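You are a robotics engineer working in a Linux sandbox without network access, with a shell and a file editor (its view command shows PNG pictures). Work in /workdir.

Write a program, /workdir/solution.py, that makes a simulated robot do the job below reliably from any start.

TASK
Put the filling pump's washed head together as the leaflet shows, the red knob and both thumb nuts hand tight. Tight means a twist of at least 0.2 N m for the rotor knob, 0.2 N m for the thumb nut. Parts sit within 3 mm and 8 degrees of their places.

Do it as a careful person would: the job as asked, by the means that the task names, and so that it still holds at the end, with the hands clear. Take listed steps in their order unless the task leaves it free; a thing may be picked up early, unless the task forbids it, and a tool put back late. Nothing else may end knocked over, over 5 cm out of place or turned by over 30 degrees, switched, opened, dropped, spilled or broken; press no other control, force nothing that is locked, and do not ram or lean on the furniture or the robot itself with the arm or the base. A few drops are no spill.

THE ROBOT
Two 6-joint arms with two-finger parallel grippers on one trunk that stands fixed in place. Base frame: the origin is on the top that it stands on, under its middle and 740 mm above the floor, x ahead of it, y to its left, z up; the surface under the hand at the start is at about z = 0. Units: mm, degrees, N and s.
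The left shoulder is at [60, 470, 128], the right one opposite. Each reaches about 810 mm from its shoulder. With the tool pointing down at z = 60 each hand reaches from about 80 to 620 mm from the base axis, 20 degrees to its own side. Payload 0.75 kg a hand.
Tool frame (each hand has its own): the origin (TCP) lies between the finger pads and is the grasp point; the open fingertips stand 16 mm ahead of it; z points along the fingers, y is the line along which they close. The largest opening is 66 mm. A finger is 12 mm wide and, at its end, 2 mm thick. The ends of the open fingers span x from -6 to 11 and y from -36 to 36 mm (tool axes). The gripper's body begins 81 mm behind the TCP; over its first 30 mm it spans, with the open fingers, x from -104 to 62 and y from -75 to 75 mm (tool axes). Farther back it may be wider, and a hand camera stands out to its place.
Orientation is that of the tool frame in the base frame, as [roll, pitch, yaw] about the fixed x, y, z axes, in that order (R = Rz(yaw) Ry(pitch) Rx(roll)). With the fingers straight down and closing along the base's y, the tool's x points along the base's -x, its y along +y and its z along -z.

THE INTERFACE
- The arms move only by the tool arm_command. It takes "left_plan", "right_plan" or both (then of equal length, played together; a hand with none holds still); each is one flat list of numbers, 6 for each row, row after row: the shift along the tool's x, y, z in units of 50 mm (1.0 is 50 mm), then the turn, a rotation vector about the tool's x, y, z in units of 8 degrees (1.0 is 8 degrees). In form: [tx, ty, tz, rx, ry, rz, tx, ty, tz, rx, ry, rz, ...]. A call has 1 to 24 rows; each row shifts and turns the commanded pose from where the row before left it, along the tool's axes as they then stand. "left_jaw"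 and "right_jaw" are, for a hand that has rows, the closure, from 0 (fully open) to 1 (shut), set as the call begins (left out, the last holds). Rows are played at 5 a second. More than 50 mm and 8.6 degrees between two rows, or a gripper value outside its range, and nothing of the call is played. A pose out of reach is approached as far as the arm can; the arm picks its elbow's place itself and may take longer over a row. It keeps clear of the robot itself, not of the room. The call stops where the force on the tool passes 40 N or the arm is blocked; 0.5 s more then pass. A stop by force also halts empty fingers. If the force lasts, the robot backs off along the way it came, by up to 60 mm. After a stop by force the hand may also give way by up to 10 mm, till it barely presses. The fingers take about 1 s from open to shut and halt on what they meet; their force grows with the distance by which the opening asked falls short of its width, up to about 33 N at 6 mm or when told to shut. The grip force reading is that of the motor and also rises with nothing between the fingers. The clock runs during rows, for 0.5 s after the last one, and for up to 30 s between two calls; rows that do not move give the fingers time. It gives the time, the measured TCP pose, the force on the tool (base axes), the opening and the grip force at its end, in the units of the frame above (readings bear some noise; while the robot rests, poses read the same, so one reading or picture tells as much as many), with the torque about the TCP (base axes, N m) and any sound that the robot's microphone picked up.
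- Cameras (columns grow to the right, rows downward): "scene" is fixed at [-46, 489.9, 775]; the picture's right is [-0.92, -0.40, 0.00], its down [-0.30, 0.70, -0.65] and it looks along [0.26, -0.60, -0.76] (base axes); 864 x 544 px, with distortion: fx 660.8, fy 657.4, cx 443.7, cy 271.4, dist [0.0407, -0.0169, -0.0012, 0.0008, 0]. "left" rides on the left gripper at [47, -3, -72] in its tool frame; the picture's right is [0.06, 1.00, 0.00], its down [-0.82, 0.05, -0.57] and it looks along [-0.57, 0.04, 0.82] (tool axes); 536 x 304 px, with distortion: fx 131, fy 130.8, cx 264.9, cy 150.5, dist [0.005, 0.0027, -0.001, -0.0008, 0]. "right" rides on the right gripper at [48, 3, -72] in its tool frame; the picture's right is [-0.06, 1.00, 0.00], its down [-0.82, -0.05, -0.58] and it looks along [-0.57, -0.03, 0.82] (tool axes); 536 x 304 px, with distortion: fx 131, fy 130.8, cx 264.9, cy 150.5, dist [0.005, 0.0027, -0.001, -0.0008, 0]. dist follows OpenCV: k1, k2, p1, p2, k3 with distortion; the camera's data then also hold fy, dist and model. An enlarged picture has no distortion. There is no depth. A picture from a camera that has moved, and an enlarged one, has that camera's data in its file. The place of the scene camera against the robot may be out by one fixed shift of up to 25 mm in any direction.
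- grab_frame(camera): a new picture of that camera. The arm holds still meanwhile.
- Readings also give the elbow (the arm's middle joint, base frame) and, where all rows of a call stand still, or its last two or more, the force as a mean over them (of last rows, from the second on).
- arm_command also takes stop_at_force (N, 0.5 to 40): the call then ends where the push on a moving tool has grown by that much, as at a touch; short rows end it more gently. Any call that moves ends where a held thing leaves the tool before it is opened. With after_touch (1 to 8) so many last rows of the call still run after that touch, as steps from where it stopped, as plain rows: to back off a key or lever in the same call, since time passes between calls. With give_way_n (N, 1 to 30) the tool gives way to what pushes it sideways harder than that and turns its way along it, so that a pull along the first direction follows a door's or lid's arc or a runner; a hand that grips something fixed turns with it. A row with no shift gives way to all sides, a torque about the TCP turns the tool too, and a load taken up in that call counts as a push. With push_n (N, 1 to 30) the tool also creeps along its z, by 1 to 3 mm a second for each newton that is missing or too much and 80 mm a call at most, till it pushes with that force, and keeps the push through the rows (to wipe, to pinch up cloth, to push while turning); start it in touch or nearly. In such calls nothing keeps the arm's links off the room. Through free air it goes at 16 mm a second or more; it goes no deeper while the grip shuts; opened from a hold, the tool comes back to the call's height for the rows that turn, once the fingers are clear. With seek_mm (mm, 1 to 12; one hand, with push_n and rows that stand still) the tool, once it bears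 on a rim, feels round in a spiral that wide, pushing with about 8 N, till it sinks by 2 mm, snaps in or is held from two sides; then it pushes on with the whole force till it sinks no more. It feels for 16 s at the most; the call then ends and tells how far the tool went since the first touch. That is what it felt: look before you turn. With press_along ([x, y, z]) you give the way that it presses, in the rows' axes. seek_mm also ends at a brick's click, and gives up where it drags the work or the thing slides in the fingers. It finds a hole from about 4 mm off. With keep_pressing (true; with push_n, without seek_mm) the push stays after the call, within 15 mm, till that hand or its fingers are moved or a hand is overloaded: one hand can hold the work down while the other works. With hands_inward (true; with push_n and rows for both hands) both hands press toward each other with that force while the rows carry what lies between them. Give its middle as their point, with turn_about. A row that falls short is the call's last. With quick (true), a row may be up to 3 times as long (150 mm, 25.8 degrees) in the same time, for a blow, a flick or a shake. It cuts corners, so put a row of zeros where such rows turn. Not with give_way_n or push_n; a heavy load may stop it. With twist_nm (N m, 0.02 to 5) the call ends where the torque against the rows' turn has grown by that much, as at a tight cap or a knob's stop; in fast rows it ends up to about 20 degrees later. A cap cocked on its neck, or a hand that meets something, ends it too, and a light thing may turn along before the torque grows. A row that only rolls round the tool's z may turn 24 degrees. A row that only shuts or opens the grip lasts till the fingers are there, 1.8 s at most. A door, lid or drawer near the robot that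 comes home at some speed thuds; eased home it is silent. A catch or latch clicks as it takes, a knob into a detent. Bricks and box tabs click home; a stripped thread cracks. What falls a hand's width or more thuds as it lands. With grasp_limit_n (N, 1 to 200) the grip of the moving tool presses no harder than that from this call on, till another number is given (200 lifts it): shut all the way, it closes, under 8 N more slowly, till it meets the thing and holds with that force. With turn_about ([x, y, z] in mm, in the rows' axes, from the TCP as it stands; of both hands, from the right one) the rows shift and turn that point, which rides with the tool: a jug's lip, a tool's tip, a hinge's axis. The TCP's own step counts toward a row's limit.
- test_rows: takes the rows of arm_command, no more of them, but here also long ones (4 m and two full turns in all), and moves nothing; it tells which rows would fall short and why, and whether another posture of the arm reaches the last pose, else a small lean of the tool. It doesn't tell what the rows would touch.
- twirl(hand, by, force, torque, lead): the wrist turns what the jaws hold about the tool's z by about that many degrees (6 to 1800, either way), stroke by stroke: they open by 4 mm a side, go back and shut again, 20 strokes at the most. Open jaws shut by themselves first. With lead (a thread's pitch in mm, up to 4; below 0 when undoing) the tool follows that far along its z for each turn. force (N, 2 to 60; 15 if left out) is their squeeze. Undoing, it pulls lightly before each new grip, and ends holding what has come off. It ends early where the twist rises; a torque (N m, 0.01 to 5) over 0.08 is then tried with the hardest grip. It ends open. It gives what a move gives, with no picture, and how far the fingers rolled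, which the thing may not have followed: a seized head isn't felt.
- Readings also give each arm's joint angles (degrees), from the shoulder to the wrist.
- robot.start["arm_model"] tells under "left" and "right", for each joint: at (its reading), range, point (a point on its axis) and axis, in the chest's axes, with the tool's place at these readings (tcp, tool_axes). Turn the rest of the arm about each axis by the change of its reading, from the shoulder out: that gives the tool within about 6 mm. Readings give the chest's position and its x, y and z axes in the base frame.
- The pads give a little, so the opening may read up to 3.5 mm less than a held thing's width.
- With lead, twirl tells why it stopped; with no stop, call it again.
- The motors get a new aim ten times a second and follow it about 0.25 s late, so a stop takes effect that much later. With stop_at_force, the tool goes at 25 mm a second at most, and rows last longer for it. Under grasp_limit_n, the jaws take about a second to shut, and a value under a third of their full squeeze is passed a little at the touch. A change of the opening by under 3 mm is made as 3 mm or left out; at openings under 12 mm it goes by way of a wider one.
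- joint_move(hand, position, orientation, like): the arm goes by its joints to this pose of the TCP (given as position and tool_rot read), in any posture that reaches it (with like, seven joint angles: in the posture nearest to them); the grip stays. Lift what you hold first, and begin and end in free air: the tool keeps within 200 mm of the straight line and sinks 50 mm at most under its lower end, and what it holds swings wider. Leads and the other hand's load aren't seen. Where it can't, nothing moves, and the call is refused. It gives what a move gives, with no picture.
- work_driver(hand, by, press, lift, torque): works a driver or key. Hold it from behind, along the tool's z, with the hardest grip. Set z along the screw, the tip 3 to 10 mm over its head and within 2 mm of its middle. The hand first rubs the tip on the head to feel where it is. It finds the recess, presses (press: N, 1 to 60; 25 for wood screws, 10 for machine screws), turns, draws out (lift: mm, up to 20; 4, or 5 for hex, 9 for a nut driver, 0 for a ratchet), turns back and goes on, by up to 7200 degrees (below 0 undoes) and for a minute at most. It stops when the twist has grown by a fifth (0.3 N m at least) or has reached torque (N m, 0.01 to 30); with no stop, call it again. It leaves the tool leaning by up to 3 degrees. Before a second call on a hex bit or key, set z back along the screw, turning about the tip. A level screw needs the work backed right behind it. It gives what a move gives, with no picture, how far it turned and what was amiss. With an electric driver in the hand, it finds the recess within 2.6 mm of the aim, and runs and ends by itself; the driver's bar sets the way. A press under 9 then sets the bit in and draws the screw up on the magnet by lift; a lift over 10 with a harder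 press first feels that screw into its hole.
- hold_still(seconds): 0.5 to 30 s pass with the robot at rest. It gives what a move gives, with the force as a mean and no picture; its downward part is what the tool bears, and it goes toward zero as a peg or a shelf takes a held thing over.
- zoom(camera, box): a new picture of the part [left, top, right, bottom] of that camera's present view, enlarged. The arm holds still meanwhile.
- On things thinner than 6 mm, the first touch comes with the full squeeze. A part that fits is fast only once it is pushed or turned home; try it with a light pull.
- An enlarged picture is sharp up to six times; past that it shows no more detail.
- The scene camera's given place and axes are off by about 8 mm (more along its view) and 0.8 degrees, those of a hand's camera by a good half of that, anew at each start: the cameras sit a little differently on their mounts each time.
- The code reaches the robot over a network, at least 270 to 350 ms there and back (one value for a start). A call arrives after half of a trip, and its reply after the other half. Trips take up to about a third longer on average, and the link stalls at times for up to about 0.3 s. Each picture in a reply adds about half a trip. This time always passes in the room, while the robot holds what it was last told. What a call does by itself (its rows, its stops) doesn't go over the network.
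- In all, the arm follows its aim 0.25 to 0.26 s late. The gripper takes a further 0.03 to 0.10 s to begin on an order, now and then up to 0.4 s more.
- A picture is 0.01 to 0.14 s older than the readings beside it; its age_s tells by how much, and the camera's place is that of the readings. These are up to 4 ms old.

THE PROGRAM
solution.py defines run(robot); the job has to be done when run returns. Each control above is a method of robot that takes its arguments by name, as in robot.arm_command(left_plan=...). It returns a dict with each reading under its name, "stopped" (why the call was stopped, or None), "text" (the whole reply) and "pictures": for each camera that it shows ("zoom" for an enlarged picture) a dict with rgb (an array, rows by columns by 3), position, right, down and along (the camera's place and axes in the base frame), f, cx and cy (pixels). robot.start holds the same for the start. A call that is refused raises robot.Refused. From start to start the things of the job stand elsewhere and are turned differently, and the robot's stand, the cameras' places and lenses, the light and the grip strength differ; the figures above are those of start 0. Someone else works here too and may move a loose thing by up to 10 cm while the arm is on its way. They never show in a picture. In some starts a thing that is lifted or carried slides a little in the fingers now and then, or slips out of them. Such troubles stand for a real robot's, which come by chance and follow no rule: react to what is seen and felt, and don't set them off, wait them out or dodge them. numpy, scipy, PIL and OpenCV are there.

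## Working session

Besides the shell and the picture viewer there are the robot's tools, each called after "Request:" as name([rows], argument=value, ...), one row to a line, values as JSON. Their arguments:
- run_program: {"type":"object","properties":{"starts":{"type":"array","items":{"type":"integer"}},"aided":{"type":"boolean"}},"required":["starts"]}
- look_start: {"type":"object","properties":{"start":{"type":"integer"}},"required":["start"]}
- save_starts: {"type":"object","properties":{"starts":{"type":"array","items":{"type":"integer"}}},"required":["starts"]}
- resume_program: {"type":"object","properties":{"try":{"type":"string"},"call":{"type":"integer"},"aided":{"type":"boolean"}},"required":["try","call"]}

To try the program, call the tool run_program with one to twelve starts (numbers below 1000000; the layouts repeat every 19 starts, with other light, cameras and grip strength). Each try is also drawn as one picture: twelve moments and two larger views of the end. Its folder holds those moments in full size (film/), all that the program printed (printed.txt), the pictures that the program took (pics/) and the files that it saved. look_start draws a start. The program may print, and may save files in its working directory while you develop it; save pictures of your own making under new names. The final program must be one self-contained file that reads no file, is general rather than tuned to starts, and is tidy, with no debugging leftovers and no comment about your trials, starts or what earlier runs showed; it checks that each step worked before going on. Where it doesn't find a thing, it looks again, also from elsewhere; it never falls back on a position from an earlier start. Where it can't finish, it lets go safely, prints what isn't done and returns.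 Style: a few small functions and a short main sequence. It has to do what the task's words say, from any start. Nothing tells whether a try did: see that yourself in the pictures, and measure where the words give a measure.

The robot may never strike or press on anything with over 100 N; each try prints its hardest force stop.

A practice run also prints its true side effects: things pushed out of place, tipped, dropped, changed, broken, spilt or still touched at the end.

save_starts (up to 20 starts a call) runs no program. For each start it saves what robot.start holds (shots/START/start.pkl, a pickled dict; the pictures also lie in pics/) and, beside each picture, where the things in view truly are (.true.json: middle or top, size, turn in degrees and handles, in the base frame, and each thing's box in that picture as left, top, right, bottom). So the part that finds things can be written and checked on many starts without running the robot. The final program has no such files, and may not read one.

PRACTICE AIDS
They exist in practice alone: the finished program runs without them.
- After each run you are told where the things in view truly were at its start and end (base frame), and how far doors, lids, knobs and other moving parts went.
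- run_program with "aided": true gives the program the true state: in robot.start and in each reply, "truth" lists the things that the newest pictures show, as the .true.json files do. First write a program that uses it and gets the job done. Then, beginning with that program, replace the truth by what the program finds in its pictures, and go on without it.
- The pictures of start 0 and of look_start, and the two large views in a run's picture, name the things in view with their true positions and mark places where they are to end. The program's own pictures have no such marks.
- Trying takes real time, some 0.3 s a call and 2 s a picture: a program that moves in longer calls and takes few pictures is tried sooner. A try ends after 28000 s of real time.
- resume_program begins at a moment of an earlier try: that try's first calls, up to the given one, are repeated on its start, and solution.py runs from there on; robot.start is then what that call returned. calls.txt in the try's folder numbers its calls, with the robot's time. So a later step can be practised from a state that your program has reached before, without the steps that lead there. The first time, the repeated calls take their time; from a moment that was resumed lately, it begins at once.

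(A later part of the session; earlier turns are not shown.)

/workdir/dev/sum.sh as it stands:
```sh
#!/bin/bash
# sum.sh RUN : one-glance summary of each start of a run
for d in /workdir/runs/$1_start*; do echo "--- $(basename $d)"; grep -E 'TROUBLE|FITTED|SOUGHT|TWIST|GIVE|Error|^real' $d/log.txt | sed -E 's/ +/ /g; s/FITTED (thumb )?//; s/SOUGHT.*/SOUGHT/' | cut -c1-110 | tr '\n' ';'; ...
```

Request:
run_program(starts=[56,57,60,61,62,63,64,66,67,68,69,70])

```text
start 56: the program ran to its end; ended at 1230 s after 871 calls; force stops 0; side effects: none; picture: runs/028_start56/film.png
truly, at the start (base frame, mm): filling pump middle [183.0, 2.0, 62.0], turned -173.0 degrees; pump rotor middle [280.0, 260.0, 26.0], turned -78.0 degrees; pump roller middle [165.0, 282.0, 16.0], turned -90.0 degrees; pump roller middle [142.0, 139.0, 16.0], turned -97.0 degrees; pump roller middle [174.0, 204.0, 16.0], turned 166.0 degrees; pump roller middle [126.0, 221.0, 16.0], turned -44.0 degrees; rotor disc middle [296.0, 170.0, 11.0], turned 79.0 degrees; tube track middle [304.0, -204.0, 29.0], turned -90.0 degrees; pump cover middle [163.0, -288.0, 19.0], turned 146.0 degrees; rotor knob middle [125.0, 332.0, 12.0], turned -161.0 degrees; thumb nut middle [217.0, 215.0, 13.0], turned -90.0 degrees; thumb nut middle [184.0, 151.0, 13.0], turned -122.0 degrees; green t-shirt middle [481.0, -444.0, 46.0], its own corners (two of the hem, then the upper outer ends) [[383.0, -401.0, 2.0], [415.0, -420.0, 1.0], [385.0, -484.0, 30.0], [385.0, -469.0, 4.0]], the middle of its top edge [540.0, -465.0, 79.0], 12% lying open; teal t-shirt middle [493.0, 427.0, 44.0], its own corners (two of the hem, then the upper outer ends) [[587.0, 436.0, 4.0], [483.0, 408.0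, 2.0], [574.0, 556.0, 12.0], [562.0, 368.0, 1.0]], the middle of its top edge [383.0, 460.0, 5.0], 12% lying open; rotor parts board middle [225.0, 215.0, 8.0], turned -90.0 degrees; track parts board middle [235.0, -204.0, 3.0], turned -90.0 degrees
truly, at the end (base frame, mm): filling pump middle [183.0, 2.0, 62.0], turned -173.0 degrees; pump rotor middle [183.0, 2.0, 84.0], turned 97.0 degrees; pump roller middle [201.0, 4.0, 86.0], turned -22.0 degrees; pump roller middle [185.0, -16.0, 86.0], turned 171.0 degrees; pump roller middle [180.0, 20.0, 86.0], turned -53.0 degrees; rotor disc middle [182.0, 2.0, 101.0], turned -173.0 degrees; tube track middle [186.0, -26.0, 85.0], turned -173.0 degrees; pump cover middle [183.0, -4.0, 120.0], turned -173.0 degrees; rotor knob middle [183.0, 2.0, 116.0], turned 102.0 degrees; thumb nut middle [134.0, -10.0, 120.0], turned -146.0 degrees; thumb nut middle [233.0, 2.0, 120.0], turned -92.0 degrees; teal t-shirt middle [493.0, 427.0, 44.0], its own corners (two of the hem, then the upper outer ends) [[587.0, 436.0, 4.0], [483.0, 408.0, 2.0], [574.0, 556.0, 12.0], [562.0, 368.0, 1.0]], the middle of its top edge [383.0, 460.0, 5.0], 12% lying open; green t-shirt middle [481.0, -444.0, 46.0], its own corners (two of the hem, then the upper outer ends) [[383.0, -401.0, 2.0], [415.0, -420.0, 1.0], [385.0, -484.0, 30.0], [385.0, -469.0, 4.0]], the middle of its top edge [540.0, -465.0, 79.0], 12% lying open; rotor parts board middle [224.0, 215.0, 8.0], turned -90.0 degrees; track parts board middle [235.0, -204.0, 3.0], turned -90.0 degrees; filling pump leaflet middle [501.0, 48.0, 133.0], turned -86.0 degrees

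start 57: the program ran to its end; ended at 1299 s after 911 calls; force stops 0; side effects: none; picture: runs/028_start57/film.png
truly, at the start (base frame, mm): filling pump middle [224.0, -56.0, 62.0], turned -94.0 degrees; pump rotor middle [340.0, 197.0, 24.0], turned 84.0 degrees; pump roller middle [100.0, 205.0, 8.0], turned 92.0 degrees; pump roller middle [211.0, 192.0, 16.0], turned -113.0 degrees; pump roller middle [102.0, 125.0, 8.0], turned 98.0 degrees; pump roller middle [135.0, 90.0, 16.0], turned -170.0 degrees; rotor disc middle [332.0, 88.0, 10.0], turned 81.0 degrees; tube track middle [305.0, -282.0, 29.0], turned 176.0 degrees; pump cover middle [118.0, -265.0, 18.0], turned 144.0 degrees; rotor knob middle [211.0, 123.0, 16.0], turned -180.0 degrees; thumb nut middle [208.0, 269.0, 8.0], turned 119.0 degrees; thumb nut middle [265.0, 132.0, 13.0], turned 81.0 degrees; rotor parts board middle [225.0, 165.0, 8.0], turned -90.0 degrees; filling pump leaflet middle [521.0, -120.0, 133.0], turned -92.0 degrees; teal t-shirt middle [493.0, 378.0, 44.0], its own corners (two of the hem, then the upper outer ends) [[587.0, 386.0, 4.0], [482.0, 359.0, 2.0], [573.0, 507.0, 12.0], [562.0, 318.0, 1.0]], the middle of its top edge [383.0, 410.0, 5.0], 12% lying open; track parts board middle [235.0, -265.0, 3.0], turned -90.0 degrees
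truly, at the end (base frame, mm): filling pump middle [224.0, -56.0, 62.0], turned -94.0 degrees; pump rotor middle [224.0, -56.0, 84.0], turned -3.0 degrees; pump roller middle [205.0, -55.0, 86.0], turned -13.0 degrees; pump roller middle [242.0, -57.0, 86.0], turned -129.0 degrees; rotor disc middle [223.0, -55.0, 101.0], turned -3.0 degrees; tube track middle [253.0, -57.0, 85.0], turned -94.0 degrees; pump cover middle [229.0, -56.0, 120.0], turned -94.0 degrees; rotor knob middle [224.0, -56.0, 116.0], turned -114.0 degrees; thumb nut middle [234.0, -6.0, 120.0], turned 85.0 degrees; thumb nut middle [226.0, -106.0, 120.0], turned -3.0 degrees; teal t-shirt middle [493.0, 378.0, 44.0], its own corners (two of the hem, then the upper outer ends) [[587.0, 386.0, 4.0], [482.0, 359.0, 2.0], [573.0, 507.0, 12.0], [562.0, 318.0, 1.0]], the middle of its top edge [383.0, 410.0, 5.0], 12% lying open; track parts board middle [235.0, -265.0, 3.0], turned -90.0 degrees; green t-shirt middle [482.0, -494.0, 46.0], its own corners (two of the hem, then the upper outer ends) [[383.0, -451.0, 2.0], [415.0, -469.0, 1.0], [385.0, -533.0, 30.0], [385.0, -519.0, 4.0]], the middle of its top edge [540.0, -515.0, 79.0], 12% lying open; rotor parts board middle [225.0, 165.0, 8.0], turned -90.0 degrees; filling pump leaflet middle [521.0, -120.0, 133.0], turned -92.0 degrees

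start 60: the program ran to its end; ended at 1247 s after 848 calls; force stops 0; side effects: none; picture: runs/028_start60/film.png
truly, at the start (base frame, mm): filling pump middle [230.0, -52.0, 62.0], turned -94.0 degrees; pump rotor middle [273.0, 255.0, 26.0], turned 83.0 degrees; pump roller middle [135.0, 247.0, 16.0], turned -14.0 degrees; pump roller middle [199.0, 226.0, 16.0], turned 123.0 degrees; pump roller middle [165.0, 142.0, 16.0], turned -90.0 degrees; pump roller middle [127.0, 138.0, 16.0], turned -169.0 degrees; rotor disc middle [335.0, 153.0, 10.0], turned -113.0 degrees; tube track middle [298.0, -361.0, 29.0], turned -60.0 degrees; pump cover middle [162.0, -218.0, 19.0], turned -4.0 degrees; rotor knob middle [159.0, 79.0, 16.0], turned 140.0 degrees; thumb nut middle [217.0, 165.0, 13.0], turned -90.0 degrees; thumb nut middle [214.0, 93.0, 13.0], turned 85.0 degrees; teal t-shirt middle [493.0, 377.0, 44.0], its own corners (two of the hem, then the upper outer ends) [[587.0, 386.0, 4.0], [483.0, 358.0, 2.0], [574.0, 506.0, 12.0], [562.0, 318.0, 1.0]], the middle of its top edge [383.0, 410.0, 5.0], 12% lying open; green t-shirt middle [481.0, -494.0, 46.0], its own corners (two of the hem, then the upper outer ends) [[383.0, -451.0, 2.0], [415.0, -470.0, 1.0], [385.0, -534.0, 30.0], [385.0, -519.0, 4.0]], the middle of its top edge [540.0, -515.0, 79.0], 12% lying open; rotor parts board middle [225.0, 165.0, 8.0], turned -90.0 degrees; filling pump leaflet middle [496.0, 24.0, 133.0], turned -92.0 degrees
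truly, at the end (base frame, mm): filling pump middle [230.0, -52.0, 62.0], turned -94.0 degrees; pump rotor middle [230.0, -51.0, 84.0], turned 86.0 degrees; pump roller middle [211.0, -50.0, 86.0], turned 84.0 degrees; rotor disc middle [230.0, -51.0, 101.0], turned 175.0 degrees; tube track middle [259.0, -54.0, 85.0], turned -94.0 degrees; pump cover middle [235.0, -52.0, 120.0], turned -94.0 degrees; rotor knob middle [230.0, -52.0, 116.0], turned 76.0 degrees; thumb nut middle [233.0, -102.0, 120.0], turned -103.0 degrees; thumb nut middle [239.0, -2.0, 120.0], turned 154.0 degrees; teal t-shirt middle [493.0, 377.0, 44.0], its own corners (two of the hem, then the upper outer ends) [[587.0, 386.0, 4.0], [483.0, 358.0, 2.0], [574.0, 506.0, 12.0], [562.0, 318.0, 1.0]], the middle of its top edge [383.0, 410.0, 5.0], 12% lying open; track parts board middle [235.0, -265.0, 3.0], turned -90.0 degrees; green t-shirt middle [481.0, -494.0, 46.0], its own corners (two of the hem, then the upper outer ends) [[383.0, -451.0, 2.0], [415.0, -470.0, 1.0], [385.0, -534.0, 30.0], [385.0, -519.0, 4.0]], the middle of its top edge [540.0, -515.0, 79.0], 12% lying open; rotor parts board middle [224.0, 165.0, 8.0], turned -90.0 degrees; filling pump leaflet middle [496.0, 24.0, 133.0], turned -92.0 degrees

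start 61: the program ran to its end; ended at 1259 s after 858 calls; force stops 0; side effects: none; picture: runs/028_start61/film.png
truly, at the start (base frame, mm): filling pump middle [225.0, -50.0, 62.0], turned -90.0 degrees; pump rotor middle [130.0, 262.0, 25.0], turned -141.0 degrees; pump roller middle [216.0, 116.0, 16.0], turned 52.0 degrees; pump roller middle [349.0, 213.0, 8.0], turned 89.0 degrees; pump roller middle [204.0, 54.0, 8.0], turned 176.0 degrees; pump roller middle [165.0, 97.0, 16.0], turned -90.0 degrees; rotor disc middle [280.0, 120.0, 11.0], turned -110.0 degrees; tube track middle [304.0, -281.0, 29.0], turned 92.0 degrees; pump cover middle [158.0, -261.0, 19.0], turned 55.0 degrees; rotor knob middle [217.0, 225.0, 16.0], turned -90.0 degrees; thumb nut middle [112.0, 159.0, 10.0], turned 116.0 degrees; thumb nut middle [112.0, 107.0, 10.0], turned 154.0 degrees; teal t-shirt middle [493.0, 377.0, 44.0], its own corners (two of the hem, then the upper outer ends) [[587.0, 386.0, 4.0], [483.0, 358.0, 2.0], [574.0, 506.0, 12.0], [562.0, 318.0, 1.0]], the middle of its top edge [383.0, 410.0, 5.0], 12% lying open; rotor parts board middle [225.0, 165.0, 8.0], turned -90.0 degrees; green t-shirt middle [481.0, -494.0, 46.0], its own corners (two of the hem, then the upper outer ends) [[383.0, -451.0, 2.0], [415.0, -470.0, 1.0], [385.0, -534.0, 30.0], [385.0, -519.0, 4.0]], the middle of its top edge [540.0, -515.0, 79.0], 12% lying open; track parts board middle [239.0, -267.0, 3.0], turned -82.0 degrees
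truly, at the end (base frame, mm): filling pump middle [225.0, -50.0, 62.0], turned -90.0 degrees; pump rotor middle [225.0, -50.0, 84.0], turned 0.0 degrees; pump roller middle [225.0, -68.0, 86.0], turned 68.0 degrees; pump roller middle [225.0, -31.0, 86.0], turned -158.0 degrees; pump roller middle [207.0, -50.0, 86.0], turned 112.0 degrees; rotor disc middle [225.0, -49.0, 101.0], turned -1.0 degrees; tube track middle [254.0, -49.0, 85.0], turned -90.0 degrees; pump cover middle [230.0, -50.0, 120.0], turned -90.0 degrees; rotor knob middle [225.0, -50.0, 116.0], turned 143.0 degrees; thumb nut middle [231.0, 0.0, 120.0], turned 168.0 degrees; thumb nut middle [231.0, -100.0, 120.0], turned -146.0 degrees; teal t-shirt middle [493.0, 377.0, 44.0], its own corners (two of the hem, then the upper outer ends) [[587.0, 386.0, 4.0], [483.0, 358.0, 2.0], [574.0, 506.0, 12.0], [562.0, 318.0, 1.0]], the middle of its top edge [383.0, 410.0, 5.0], 12% lying open; track parts board middle [239.0, -268.0, 3.0], turned -82.0 degrees; green t-shirt middle [481.0, -494.0, 46.0], its own corners (two of the hem, then the upper outer ends) [[383.0, -451.0, 2.0], [415.0, -470.0, 1.0], [385.0, -534.0, 30.0], [385.0, -519.0, 4.0]], the middle of its top edge [540.0, -515.0, 79.0], 12% lying open; rotor parts board middle [224.0, 164.0, 8.0], turned -90.0 degrees

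start 62: the program ran to its end; ended at 1389 s after 922 calls; force stops 0; side effects: none; picture: runs/028_start62/film.png
truly, at the start (base frame, mm): filling pump middle [225.0, -50.0, 62.0], turned -90.0 degrees; pump rotor middle [280.0, 210.0, 26.0], turned -78.0 degrees; pump roller middle [220.0, 55.0, 8.0], turned 5.0 degrees; pump roller middle [99.0, 102.0, 8.0], turned 93.0 degrees; pump roller middle [107.0, 122.0, 8.0], turned 128.0 degrees; pump roller middle [164.0, 257.0, 16.0], turned -11.0 degrees; rotor disc middle [329.0, 119.0, 11.0], turned 167.0 degrees; tube track middle [289.0, -228.0, 29.0], turned 76.0 degrees; pump cover middle [143.0, -267.0, 19.0], turned 57.0 degrees; rotor knob middle [206.0, 197.0, 16.0], turned 32.0 degrees; thumb nut middle [113.0, 201.0, 10.0], turned 82.0 degrees; thumb nut middle [217.0, 105.0, 13.0], turned -90.0 degrees; filling pump leaflet middle [492.0, -118.0, 133.0], turned -91.0 degrees; rotor parts board middle [225.0, 165.0, 8.0], turned -90.0 degrees; teal t-shirt middle [493.0, 377.0, 44.0], its own corners (two of the hem, then the upper outer ends) [[587.0, 386.0, 4.0], [483.0, 358.0, 2.0], [574.0, 506.0, 12.0], [562.0, 318.0, 1.0]], the middle of its top edge [383.0, 410.0, 5.0], 12% lying open; track parts board middle [235.0, -265.0, 3.0], turned -90.0 degrees
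truly, at the end (base frame, mm): filling pump middle [225.0, -50.0, 62.0], turned -90.0 degrees; pump rotor middle [225.0, -50.0, 84.0], turned 90.0 degrees; pump roller middle [206.0, -49.0, 86.0], turned -21.0 degrees; rotor disc middle [224.0, -49.0, 101.0], turned -91.0 degrees; tube track middle [254.0, -50.0, 85.0], turned -90.0 degrees; pump cover middle [230.0, -50.0, 120.0], turned -90.0 degrees; rotor knob middle [225.0, -50.0, 116.0], turned -82.0 degrees; thumb nut middle [231.0, -100.0, 120.0], turned 155.0 degrees; thumb nut middle [231.0, 0.0, 120.0], turned 150.0 degrees; teal t-shirt middle [493.0, 377.0, 44.0], its own corners (two of the hem, then the upper outer ends) [[587.0, 386.0, 4.0], [483.0, 358.0, 2.0], [574.0, 506.0, 12.0], [562.0, 318.0, 1.0]], the middle of its top edge [383.0, 410.0, 5.0], 12% lying open; track parts board middle [235.0, -265.0, 3.0], turned -90.0 degrees; green t-shirt middle [481.0, -494.0, 46.0], its own corners (two of the hem, then the upper outer ends) [[383.0, -451.0, 2.0], [415.0, -470.0, 1.0], [385.0, -534.0, 30.0], [385.0, -519.0, 4.0]], the middle of its top edge [540.0, -515.0, 79.0], 12% lying open; rotor parts board middle [225.0, 165.0, 8.0], turned -90.0 degrees; filling pump leaflet middle [492.0, -118.0, 133.0], turned -91.0 degrees
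trying again: the thumb nut isn't where it was

start 63: the program ran to its end; ended at 1216 s after 841 calls; force stops 0; side effects: none; picture: runs/028_start63/film.png
truly, at the start (base frame, mm): filling pump middle [225.0, 0.0, 62.0], turned -90.0 degrees; pump rotor middle [315.0, 303.0, 26.0], turned -53.0 degrees; pump roller middle [327.0, 226.0, 16.0], turned 126.0 degrees; pump roller middle [126.0, 247.0, 16.0], turned -90.0 degrees; pump roller middle [135.0, 320.0, 10.0], turned -180.0 degrees; pump roller middle [246.0, 254.0, 16.0], turned 46.0 degrees; rotor disc middle [297.0, 135.0, 11.0], turned 58.0 degrees; tube track middle [292.0, -166.0, 29.0], turned 98.0 degrees; pump cover middle [120.0, -204.0, 19.0], turned 90.0 degrees; rotor knob middle [93.0, 213.0, 12.0], turned 79.0 degrees; thumb nut middle [169.0, 266.0, 13.0], turned -43.0 degrees; thumb nut middle [193.0, 144.0, 13.0], turned -173.0 degrees; green t-shirt middle [481.0, -444.0, 46.0], its own corners (two of the hem, then the upper outer ends) [[383.0, -401.0, 2.0], [415.0, -420.0, 1.0], [385.0, -484.0, 30.0], [385.0, -469.0, 4.0]], the middle of its top edge [540.0, -465.0, 79.0], 12% lying open; rotor parts board middle [225.0, 215.0, 8.0], turned -90.0 degrees; teal t-shirt middle [493.0, 427.0, 44.0], its own corners (two of the hem, then the upper outer ends) [[587.0, 436.0, 4.0], [483.0, 408.0, 2.0], [574.0, 556.0, 12.0], [562.0, 368.0, 1.0]], the middle of its top edge [383.0, 460.0, 5.0], 12% lying open; track parts board middle [235.0, -215.0, 3.0], turned -90.0 degrees
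truly, at the end (base frame, mm): filling pump middle [225.0, 0.0, 62.0], turned -90.0 degrees; pump rotor middle [225.0, 0.0, 84.0], turned 0.0 degrees; pump roller middle [224.0, 18.0, 86.0], turned 80.0 degrees; pump roller middle [243.0, 0.0, 86.0], turned 161.0 degrees; pump roller middle [206.0, 0.0, 86.0], turned 88.0 degrees; pump roller middle [224.0, -18.0, 86.0], turned -73.0 degrees; rotor disc middle [225.0, 0.0, 101.0], turned -90.0 degrees; tube track middle [254.0, 0.0, 85.0], turned -90.0 degrees; pump cover middle [230.0, -1.0, 120.0], turned -90.0 degrees; rotor knob middle [225.0, 0.0, 116.0], turned -90.0 degrees; thumb nut middle [231.0, -50.0, 120.0], turned 158.0 degrees; thumb nut middle [231.0, 50.0, 120.0], turned -92.0 degrees; teal t-shirt middle [493.0, 427.0, 44.0], its own corners (two of the hem, then the upper outer ends) [[587.0, 436.0, 4.0], [483.0, 408.0, 2.0], [574.0, 556.0, 12.0], [562.0, 368.0, 1.0]], the middle of its top edge [383.0, 460.0, 5.0], 12% lying open; green t-shirt middle [481.0, -444.0, 46.0], its own corners (two of the hem, then the upper outer ends) [[383.0, -401.0, 2.0], [415.0, -420.0, 1.0], [385.0, -484.0, 30.0], [385.0, -469.0, 4.0]], the middle of its top edge [540.0, -465.0, 79.0], 12% lying open; track parts board middle [235.0, -215.0, 3.0], turned -90.0 degrees; rotor parts board middle [225.0, 215.0, 8.0], turned -90.0 degrees

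start 64: the program ran to its end; ended at 1136 s after 801 calls; force stops 0; side effects: none; picture: runs/028_start64/film.png
truly, at the start (base frame, mm): filling pump middle [225.0, -50.0, 62.0], turned -90.0 degrees; pump rotor middle [124.0, 108.0, 26.0], turned 0.0 degrees; pump roller middle [260.0, 95.0, 16.0], turned -87.0 degrees; pump roller middle [322.0, 157.0, 16.0], turned -54.0 degrees; pump roller middle [340.0, 211.0, 10.0], turned 125.0 degrees; pump roller middle [213.0, 164.0, 16.0], turned 76.0 degrees; rotor disc middle [333.0, 104.0, 10.0], turned 95.0 degrees; tube track middle [302.0, -218.0, 29.0], turned -92.0 degrees; pump cover middle [164.0, -287.0, 19.0], turned -123.0 degrees; rotor knob middle [271.0, 141.0, 16.0], turned -28.0 degrees; thumb nut middle [113.0, 229.0, 10.0], turned 149.0 degrees; thumb nut middle [232.0, 230.0, 13.0], turned -144.0 degrees; filling pump leaflet middle [513.0, -87.0, 133.0], turned -94.0 degrees; teal t-shirt middle [493.0, 378.0, 44.0], its own corners (two of the hem, then the upper outer ends) [[587.0, 386.0, 4.0], [482.0, 359.0, 2.0], [573.0, 507.0, 12.0], [562.0, 318.0, 1.0]], the middle of its top edge [383.0, 410.0, 5.0], 12% lying open; rotor parts board middle [225.0, 165.0, 8.0], turned -90.0 degrees; track parts board middle [235.0, -265.0, 3.0], turned -90.0 degrees
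truly, at the end (base frame, mm): filling pump middle [225.0, -50.0, 62.0], turned -90.0 degrees; pump rotor middle [225.0, -50.0, 84.0], turned 91.0 degrees; pump roller middle [225.0, -68.0, 86.0], turned -71.0 degrees; pump roller middle [225.0, -32.0, 86.0], turned -81.0 degrees; pump roller middle [207.0, -50.0, 86.0], turned -59.0 degrees; pump roller middle [243.0, -50.0, 86.0], turned 152.0 degrees; rotor disc middle [225.0, -50.0, 101.0], turned 0.0 degrees; tube track middle [254.0, -50.0, 85.0], turned -90.0 degrees; pump cover middle [230.0, -50.0, 120.0], turned -90.0 degrees; rotor knob middle [225.0, -50.0, 116.0], turned -159.0 degrees; thumb nut middle [231.0, 0.0, 120.0], turned -121.0 degrees; thumb nut middle [231.0, -100.0, 120.0], turned -73.0 degrees; teal t-shirt middle [493.0, 378.0, 44.0], its own corners (two of the hem, then the upper outer ends) [[587.0, 386.0, 4.0], [482.0, 359.0, 2.0], [573.0, 507.0, 12.0], [562.0, 318.0, 1.0]], the middle of its top edge [383.0, 410.0, 5.0], 12% lying open; track parts board middle [235.0, -265.0, 3.0], turned -90.0 degrees; green t-shirt middle [482.0, -494.0, 46.0], its own corners (two of the hem, then the upper outer ends) [[383.0, -451.0, 2.0], [415.0, -469.0, 1.0], [385.0, -533.0, 30.0], [385.0, -519.0, 4.0]], the middle of its top edge [540.0, -515.0, 79.0], 12% lying open; rotor parts board middle [225.0, 165.0, 8.0], turned -90.0 degrees

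start 66: the program ran to its end; ended at 1184 s after 856 calls; force stops 0; side effects: none; picture: runs/028_start66/film.png
truly, at the start (base frame, mm): filling pump middle [171.0, -37.0, 62.0], turned -89.0 degrees; pump rotor middle [265.0, 258.0, 26.0], turned 32.0 degrees; pump roller middle [138.0, 259.0, 16.0], turned -115.0 degrees; pump roller middle [177.0, 175.0, 16.0], turned 169.0 degrees; pump roller middle [278.0, 121.0, 16.0], turned 67.0 degrees; pump roller middle [50.0, 174.0, 8.0], turned 85.0 degrees; rotor disc middle [197.0, 102.0, 11.0], turned 91.0 degrees; tube track middle [308.0, -327.0, 29.0], turned 14.0 degrees; pump cover middle [117.0, -287.0, 19.0], turned -68.0 degrees; rotor knob middle [75.0, 216.0, 16.0], turned 32.0 degrees; thumb nut middle [248.0, 182.0, 13.0], turned -91.0 degrees; thumb nut middle [80.0, 134.0, 13.0], turned 93.0 degrees; teal t-shirt middle [443.0, 377.0, 44.0], its own corners (two of the hem, then the upper outer ends) [[537.0, 386.0, 4.0], [433.0, 358.0, 2.0], [524.0, 506.0, 12.0], [512.0, 318.0, 1.0]], the middle of its top edge [333.0, 410.0, 5.0], 12% lying open; green t-shirt middle [431.0, -494.0, 46.0], its own corners (two of the hem, then the upper outer ends) [[333.0, -451.0, 2.0], [365.0, -470.0, 1.0], [335.0, -534.0, 30.0], [335.0, -519.0, 4.0]], the middle of its top edge [490.0, -515.0, 79.0], 12% lying open; insulin vial middle [403.0, 200.0, 655.0], turned -100.0 degrees; track parts board middle [185.0, -265.0, 3.0], turned -90.0 degrees
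truly, at the end (base frame, mm): filling pump middle [170.0, -37.0, 62.0], turned -89.0 degrees; pump rotor middle [170.0, -37.0, 84.0], turned -88.0 degrees; pump roller middle [170.0, -19.0, 86.0], turned 156.0 degrees; pump roller middle [171.0, -55.0, 86.0], turned 123.0 degrees; rotor disc middle [170.0, -37.0, 101.0], turned 91.0 degrees; tube track middle [200.0, -36.0, 85.0], turned -89.0 degrees; pump cover middle [175.0, -37.0, 120.0], turned -89.0 degrees; rotor knob middle [170.0, -37.0, 116.0], turned -33.0 degrees; thumb nut middle [175.0, 13.0, 120.0], turned 61.0 degrees; thumb nut middle [178.0, -87.0, 120.0], turned -163.0 degrees; teal t-shirt middle [443.0, 377.0, 44.0], its own corners (two of the hem, then the upper outer ends) [[537.0, 386.0, 4.0], [433.0, 358.0, 2.0], [524.0, 506.0, 12.0], [512.0, 318.0, 1.0]], the middle of its top edge [333.0, 410.0, 5.0], 12% lying open; green t-shirt middle [431.0, -494.0, 46.0], its own corners (two of the hem, then the upper outer ends) [[333.0, -451.0, 2.0], [365.0, -470.0, 1.0], [335.0, -534.0, 30.0], [335.0, -519.0, 4.0]], the middle of its top edge [490.0, -515.0, 79.0], 12% lying open; track parts board middle [185.0, -265.0, 3.0], turned -90.0 degrees; rotor parts board middle [174.0, 163.0, 8.0], turned -90.0 degrees; filling pump leaflet middle [453.0, -17.0, 133.0], turned -86.0 degrees

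start 67: the program ran to its end; ended at 1375 s after 888 calls; force stops 0; side effects: none; picture: runs/028_start67/film.png
truly, at the start (base frame, mm): filling pump middle [275.0, -50.0, 62.0], turned -90.0 degrees; pump rotor middle [330.0, 210.0, 26.0], turned -78.0 degrees; pump roller middle [373.0, 268.0, 10.0], turned -159.0 degrees; pump roller middle [265.0, 125.0, 16.0], turned -132.0 degrees; pump roller middle [210.0, 278.0, 8.0], turned 10.0 degrees; pump roller middle [304.0, 51.0, 8.0], turned 178.0 degrees; rotor disc middle [375.0, 80.0, 11.0], turned -99.0 degrees; tube track middle [365.0, -228.0, 29.0], turned 77.0 degrees; pump cover middle [210.0, -294.0, 19.0], turned 137.0 degrees; rotor knob middle [267.0, 225.0, 16.0], turned -90.0 degrees; thumb nut middle [171.0, 188.0, 13.0], turned 144.0 degrees; thumb nut middle [251.0, 168.0, 13.0], turned 99.0 degrees; rotor parts board middle [275.0, 165.0, 8.0], turned -90.0 degrees; filling pump leaflet middle [556.0, 23.0, 133.0], turned -90.0 degrees; track parts board middle [287.0, -267.0, 3.0], turned -93.0 degrees; teal t-shirt middle [543.0, 377.0, 44.0], its own corners (two of the hem, then the upper outer ends) [[637.0, 386.0, 4.0], [533.0, 358.0, 2.0], [624.0, 506.0, 12.0], [612.0, 318.0, 1.0]], the middle of its top edge [433.0, 410.0, 5.0], 12% lying open
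truly, at the end (base frame, mm): filling pump middle [275.0, -50.0, 62.0], turned -90.0 degrees; pump rotor middle [275.0, -50.0, 84.0], turned -90.0 degrees; pump roller middle [275.0, -31.0, 86.0], turned 17.0 degrees; pump roller middle [275.0, -68.0, 86.0], turned -104.0 degrees; pump roller middle [257.0, -49.0, 86.0], turned -52.0 degrees; pump roller middle [293.0, -50.0, 86.0], turned 37.0 degrees; rotor disc middle [275.0, -50.0, 101.0], turned -91.0 degrees; tube track middle [305.0, -49.0, 85.0], turned -90.0 degrees; pump cover middle [280.0, -49.0, 120.0], turned -90.0 degrees; rotor knob middle [275.0, -50.0, 116.0], turned -74.0 degrees; thumb nut middle [281.0, 0.0, 120.0], turned -31.0 degrees; thumb nut middle [281.0, -100.0, 120.0], turned 123.0 degrees; track parts board middle [287.0, -267.0, 3.0], turned -93.0 degrees; teal t-shirt middle [543.0, 377.0, 44.0], its own corners (two of the hem, then the upper outer ends) [[637.0, 386.0, 4.0], [533.0, 358.0, 2.0], [624.0, 506.0, 12.0], [612.0, 318.0, 1.0]], the middle of its top edge [433.0, 410.0, 5.0], 12% lying open; green t-shirt middle [531.0, -494.0, 46.0], its own corners (two of the hem, then the upper outer ends) [[433.0, -451.0, 2.0], [465.0, -470.0, 1.0], [435.0, -534.0, 30.0], [435.0, -519.0, 4.0]], the middle of its top edge [590.0, -515.0, 79.0], 12% lying open; rotor parts board middle [274.0, 166.0, 8.0], turned -90.0 degrees
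trying again: the rotor isn't where it was

start 68: the program ran to its end; ended at 1239 s after 864 calls; force stops 0; side effects: none; picture: runs/028_start68/film.png
truly, at the start (base frame, mm): filling pump middle [225.0, -50.0, 62.0], turned -90.0 degrees; pump rotor middle [316.0, 244.0, 26.0], turned -14.0 degrees; pump roller middle [187.0, 85.0, 16.0], turned -67.0 degrees; pump roller middle [102.0, 240.0, 8.0], turned -84.0 degrees; pump roller middle [222.0, 125.0, 16.0], turned 108.0 degrees; pump roller middle [133.0, 104.0, 16.0], turned 47.0 degrees; rotor disc middle [298.0, 95.0, 11.0], turned 24.0 degrees; tube track middle [304.0, -265.0, 29.0], turned -90.0 degrees; pump cover middle [166.0, -230.0, 19.0], turned -58.0 degrees; rotor knob middle [244.0, 202.0, 16.0], turned 2.0 degrees; thumb nut middle [321.0, 162.0, 13.0], turned 63.0 degrees; thumb nut middle [111.0, 176.0, 8.0], turned -62.0 degrees; green t-shirt middle [481.0, -494.0, 46.0], its own corners (two of the hem, then the upper outer ends) [[383.0, -451.0, 2.0], [415.0, -470.0, 1.0], [385.0, -534.0, 30.0], [385.0, -519.0, 4.0]], the middle of its top edge [540.0, -515.0, 79.0], 12% lying open; teal t-shirt middle [493.0, 377.0, 44.0], its own corners (two of the hem, then the upper outer ends) [[587.0, 386.0, 4.0], [483.0, 358.0, 2.0], [574.0, 506.0, 12.0], [562.0, 318.0, 1.0]], the middle of its top edge [383.0, 410.0, 5.0], 12% lying open; rotor parts board middle [225.0, 165.0, 8.0], turned -90.0 degrees; track parts board middle [235.0, -265.0, 3.0], turned -90.0 degrees
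truly, at the end (base frame, mm): filling pump middle [225.0, -50.0, 62.0], turned -90.0 degrees; pump rotor middle [225.0, -50.0, 84.0], turned 0.0 degrees; pump roller middle [243.0, -50.0, 86.0], turned 39.0 degrees; pump roller middle [207.0, -51.0, 86.0], turned -51.0 degrees; rotor disc middle [226.0, -51.0, 101.0], turned -90.0 degrees; tube track middle [254.0, -50.0, 85.0], turned -90.0 degrees; pump cover middle [230.0, -49.0, 120.0], turned -89.0 degrees; rotor knob middle [225.0, -50.0, 116.0], turned -32.0 degrees; thumb nut middle [231.0, -100.0, 120.0], turned 169.0 degrees; thumb nut middle [231.0, 0.0, 120.0], turned 149.0 degrees; teal t-shirt middle [493.0, 377.0, 44.0], its own corners (two of the hem, then the upper outer ends) [[587.0, 386.0, 4.0], [483.0, 358.0, 2.0], [574.0, 506.0, 12.0], [562.0, 318.0, 1.0]], the middle of its top edge [383.0, 410.0, 5.0], 12% lying open; track parts board middle [235.0, -265.0, 3.0], turned -90.0 degrees; green t-shirt middle [481.0, -494.0, 46.0], its own corners (two of the hem, then the upper outer ends) [[383.0, -451.0, 2.0], [415.0, -470.0, 1.0], [385.0, -534.0, 30.0], [385.0, -519.0, 4.0]], the middle of its top edge [540.0, -515.0, 79.0], 12% lying open; rotor parts board middle [227.0, 165.0, 8.0], turned -90.0 degrees; filling pump leaflet middle [497.0, -27.0, 133.0], turned -92.0 degrees
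trying again: the roller isn't where it was

start 69: the program ran to its end; ended at 1243 s after 874 calls; force stops 0; side effects: none; picture: runs/028_start69/film.png
truly, at the start (base frame, mm): filling pump middle [224.0, -51.0, 62.0], turned -85.0 degrees; pump rotor middle [328.0, 199.0, 26.0], turned 22.0 degrees; pump roller middle [108.0, 118.0, 8.0], turned 90.0 degrees; pump roller middle [255.0, 202.0, 16.0], turned -149.0 degrees; pump roller middle [165.0, 258.0, 16.0], turned 93.0 degrees; pump roller middle [112.0, 255.0, 10.0], turned -47.0 degrees; rotor disc middle [281.0, 117.0, 11.0], turned -111.0 degrees; tube track middle [329.0, -230.0, 29.0], turned 91.0 degrees; pump cover middle [118.0, -279.0, 18.0], turned 149.0 degrees; rotor knob middle [207.0, 285.0, 12.0], turned 10.0 degrees; thumb nut middle [156.0, 79.0, 13.0], turned -91.0 degrees; thumb nut middle [218.0, 104.0, 13.0], turned -91.0 degrees; teal t-shirt middle [493.0, 377.0, 44.0], its own corners (two of the hem, then the upper outer ends) [[587.0, 386.0, 4.0], [483.0, 358.0, 2.0], [574.0, 506.0, 12.0], [562.0, 318.0, 1.0]], the middle of its top edge [383.0, 410.0, 5.0], 12% lying open; filling pump leaflet middle [499.0, -73.0, 133.0], turned -95.0 degrees; rotor parts board middle [227.0, 164.0, 8.0], turned -91.0 degrees; track parts board middle [235.0, -265.0, 3.0], turned -90.0 degrees
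truly, at the end (base frame, mm): filling pump middle [224.0, -51.0, 62.0], turned -86.0 degrees; pump rotor middle [225.0, -51.0, 84.0], turned 4.0 degrees; pump roller middle [226.0, -70.0, 86.0], turned -171.0 degrees; rotor disc middle [224.0, -51.0, 101.0], turned 94.0 degrees; tube track middle [254.0, -50.0, 85.0], turned -86.0 degrees; pump cover middle [229.0, -52.0, 120.0], turned -86.0 degrees; rotor knob middle [224.0, -51.0, 116.0], turned 43.0 degrees; thumb nut middle [234.0, -101.0, 120.0], turned 173.0 degrees; thumb nut middle [227.0, -1.0, 120.0], turned -28.0 degrees; teal t-shirt middle [493.0, 377.0, 44.0], its own corners (two of the hem, then the upper outer ends) [[587.0, 386.0, 4.0], [483.0, 358.0, 2.0], [574.0, 506.0, 12.0], [562.0, 318.0, 1.0]], the middle of its top edge [383.0, 410.0, 5.0], 12% lying open; track parts board middle [235.0, -265.0, 3.0], turned -90.0 degrees; green t-shirt middle [481.0, -494.0, 46.0], its own corners (two of the hem, then the upper outer ends) [[383.0, -451.0, 2.0], [415.0, -470.0, 1.0], [385.0, -534.0, 30.0], [385.0, -519.0, 4.0]], the middle of its top edge [540.0, -515.0, 79.0], 12% lying open; rotor parts board middle [229.0, 163.0, 8.0], turned -91.0 degrees; filling pump leaflet middle [499.0, -73.0, 133.0], turned -95.0 degrees

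start 70: the program ran to its end; ended at 1170 s after 877 calls; force stops 0; side effects: none; picture: runs/028_start70/film.png
truly, at the start (base frame, mm): filling pump middle [198.0, -44.0, 62.0], turned 87.0 degrees; pump rotor middle [292.0, 240.0, 24.0], turned 23.0 degrees; pump roller middle [129.0, 176.0, 16.0], turned 120.0 degrees; pump roller middle [138.0, 279.0, 8.0], turned 175.0 degrees; pump roller middle [73.0, 203.0, 16.0], turned -73.0 degrees; pump roller middle [240.0, 81.0, 16.0], turned 86.0 degrees; rotor disc middle [264.0, 148.0, 11.0], turned -129.0 degrees; tube track middle [244.0, -212.0, 29.0], turned -14.0 degrees; pump cover middle [82.0, -292.0, 19.0], turned -32.0 degrees; rotor knob middle [81.0, 104.0, 16.0], turned 156.0 degrees; thumb nut middle [167.0, 165.0, 13.0], turned -90.0 degrees; thumb nut middle [79.0, 160.0, 13.0], turned -169.0 degrees; teal t-shirt middle [443.0, 377.0, 44.0], its own corners (two of the hem, then the upper outer ends) [[537.0, 386.0, 4.0], [433.0, 358.0, 2.0], [524.0, 506.0, 12.0], [512.0, 318.0, 1.0]], the middle of its top edge [333.0, 410.0, 5.0], 12% lying open; green t-shirt middle [431.0, -494.0, 46.0], its own corners (two of the hem, then the upper outer ends) [[333.0, -451.0, 2.0], [365.0, -470.0, 1.0], [335.0, -534.0, 30.0], [335.0, -519.0, 4.0]], the middle of its top edge [490.0, -515.0, 79.0], 12% lying open; track parts board middle [181.0, -266.0, 3.0], turned -87.0 degrees; rotor parts board middle [175.0, 165.0, 8.0], turned -90.0 degrees
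truly, at the end (base frame, mm): filling pump middle [198.0, -44.0, 62.0], turned 87.0 degrees; pump rotor middle [198.0, -44.0, 84.0], turned 87.0 degrees; tube track middle [169.0, -43.0, 85.0], turned 87.0 degrees; pump cover middle [193.0, -45.0, 120.0], turned 87.0 degrees; rotor knob middle [198.0, -44.0, 116.0], turned 108.0 degrees; thumb nut middle [195.0, 6.0, 120.0], turned -146.0 degrees; thumb nut middle [189.0, -94.0, 120.0], turned -174.0 degrees; teal t-shirt middle [443.0, 377.0, 44.0], its own corners (two of the hem, then the upper outer ends) [[537.0, 386.0, 4.0], [433.0, 358.0, 2.0], [524.0, 506.0, 12.0], [512.0, 318.0, 1.0]], the middle of its top edge [333.0, 410.0, 5.0], 12% lying open; green t-shirt middle [431.0, -494.0, 46.0], its own corners (two of the hem, then the upper outer ends) [[333.0, -451.0, 2.0], [365.0, -470.0, 1.0], [335.0, -534.0, 30.0], [335.0, -519.0, 4.0]], the middle of its top edge [490.0, -515.0, 79.0], 12% lying open; track parts board middle [181.0, -266.0, 3.0], turned -87.0 degrees; rotor parts board middle [175.0, 165.0, 8.0], turned -90.0 degrees; filling pump leaflet middle [462.0, -69.0, 133.0], turned -92.0 degrees
```

```bash
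cd /workdir; mkdir -p dev/bak28; cp dev/p[0-9]_*.py dev/bak28/; sed -i 's/s\/SOUGHT.\*\/SOUGHT\//s\/SOUGHT.*\/SOUGHT\/; s\/TWIST ([0-9.]{1,4})[0-9]* at.*\/T\\1\//' dev/sum.sh; dev/sum.sh 028 | cut -c1-420; grep -il 'crack\|thud\|click' runs/028*/log.txt; grep -h -i -o 'sound[^/]*' runs/02[678]*/log.txt | sort | uniq -c | sort -rn | head; ls runs/028_start70/film; grep -h PAGE runs/028*/log.txt
```

```text
--- 028_start56
 rotor 266.7; roller 309.4; roller 348.4; roller 387.6; roller 428.9; disc 464.1; T0; T0; T0; T0.33; T0.47; knob 718.1; track 775.7; cover 826.0; T0; T0; T0.30; T0.35; nut 1019.1; T0; T0; T0.35; T0.35; nut 1223.7;real 2681 cpu 145;
--- 028_start57
 rotor 254.0; roller 296.7; roller 368.7; roller 454.9; roller 554.4; disc 595.2; T0; T0; T0.50; T0.50; knob 796.9; track 847.5; cover 900.5; T0; T0.32; T0.33; nut 1095.9; T0; T0.35; T0.40; nut 1292.6;real 2643 cpu 139;
--- 028_start60
 rotor 261.2; roller 297.8; roller 344.7; roller 389.7; roller 435.3; disc 475.4; T0; T0; T0; T0.37; T0.39; knob 680.6; track 730.3; cover 771.5; SOUGHT; T0; T0; T0.30; T0.28; nut 1015.0; T0.23; T0.37; T0.36; nut 1240.3;real 2635 cpu 140;
--- 028_start61
 rotor 263.4; roller 305.9; roller 348.7; roller 421.6; roller 509.8; disc 548.0; T0; T0; T0.42; T0.34; knob 757.6; track 814.4; cover 857.2; T0; T0; T0.34; T0.31; nut 1064.0; T0; T0.31; T0.37; nut 1252.4;real 2633 cpu 141;
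--- 028_start62
 rotor 258.9; roller 299.8; roller 374.7; roller 459.8; roller 545.6; disc 596.4; T0; T0; T0.35; T0.34; knob 805.7; track 863.1; cover 908.6; T0; T0; T0.34; T0.41; nut 1135.9; TROUBLE the thumb nut isn't where it was; T0.20; T0; T0.37; T0.40; nut 1382.1;real 2832 cpu 145;
--- 028_start63
 rotor 251.3; roller 290.3; roller 333.0; roller 367.7; roller 410.0; disc 454.9; T0; T0; T0.35; T0.30; knob 689.6; track 743.3; cover 791.8; T0; T0; T0.39; T0.43; nut 1012.0; T0; T0.31; T0.40; nut 1210.0;real 2539 cpu 134;
--- 028_start64
 rotor 249.2; roller 289.6; roller 326.1; roller 362.5; roller 403.7; disc 442.6; T0; T0.32; T0.41; knob 629.2; track 676.8; cover 715.5; T0; T0; T0.31; T0.35; nut 922.6; T0; T0; T0.40; T0.39; nut 1129.5;real 2464 cpu 139;
--- 028_start66
 rotor 256.2; roller 292.3; roller 333.6; roller 373.5; roller 461.8; disc 503.5; T0.39; T0.53; knob 679.0; track 735.3; cover 779.0; T0.34; T0.43; nut 981.2; T0; T0.31; T0.52; nut 1178.1;real 2543 cpu 138;
--- 028_start67
 TROUBLE the rotor isn't where it was; rotor 296.4; roller 336.1; roller 432.7; roller 480.5; roller 585.4; disc 628.0; T0; T0.42; T0.48; knob 819.5; track 880.6; cover 935.4; T0; T0.38; T0.47; nut 1159.3; T0; T0; T0.36; T0.37; nut 1368.9;real 2741 cpu 144;
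--- 028_start68
 rotor 258.5; roller 336.0; roller 374.2; roller 423.2; TROUBLE the roller isn't where it was; roller 508.7; disc 550.7; T0; T0.39; T0.41; knob 747.2; track 797.5; cover 834.7; T0.35; T0.33; nut 1035.1; T0.33; T0.47; nut 1232.4;real 2704 cpu 144;
--- 028_start69
 rotor 254.3; roller 290.4; roller 331.4; roller 417.0; roller 465.4; disc 509.8; T0.37; T0.42; knob 740.8; track 796.6; cover 848.0; T0; T0.36; T0.38; nut 1039.5; T0; T0.36; T0.35; nut 1236.5;real 2597 cpu 140;
--- 028_start70
 rotor 246.1; roller 283.1; roller 323.5; roller 394.5; roller 439.7; disc 478.5; T0; T0; T0.34; T0.36; knob 676.8; track 725.4; cover 772.0; T0; T0; T0.34; T0.36; nut 966.0; T0; T0.31; T0.38; nut 1160.1;real 2525 cpu 137;
00_0s.png
01_36s.png
02_80s.png
03_146s.png
04_205s.png
05_282s.png
06_388s.png
07_532s.png
08_732s.png
09_855s.png
10_1001s.png
11_1170s.png
    v3 PAGE 0.83 n246 at [483.   27.1 126.3] tilt 30.0 yaw 5.7
    v3 PAGE 0.84 n246 at [ 512.9 -131.2  126.2] tilt 30.8 yaw -0.3
    v3 PAGE 0.93 n259 at [482.6  17.2 132.1] tilt 29.0 yaw -3.5
    v3 PAGE 0.93 n245 at [500.1 -17.  134.9] tilt 29.8 yaw -2.7
    v3 PAGE 0.89 n252 at [ 478.6 -129.2  132.5] tilt 29.6 yaw -2.2
    v3 PAGE 0.94 n246 at [ 486.2 -100.4  121.6] tilt 30.4 yaw -6.3
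    v3 PAGE 0.93 n251 at [496.5 -89.6 127.3] tilt 30.0 yaw -4.5
    v3 PAGE 0.90 n266 at [429.5 -11.6 154.6] tilt 29.5 yaw 2.1
    v3 PAGE 0.95 n161 at [534.9  23.1 134.9] tilt 30.7 yaw 0.2
    v3 PAGE 0.93 n244 at [486.6 -30.8 124.5] tilt 30.3 yaw -3.0
    v3 PAGE 0.75 n285 at [484.1 -69.  137.6] tilt 29.3 yaw -4.0
    v3 PAGE 0.95 n258 at [450.5 -82.  122.7] tilt 30.2 yaw -2.7
```

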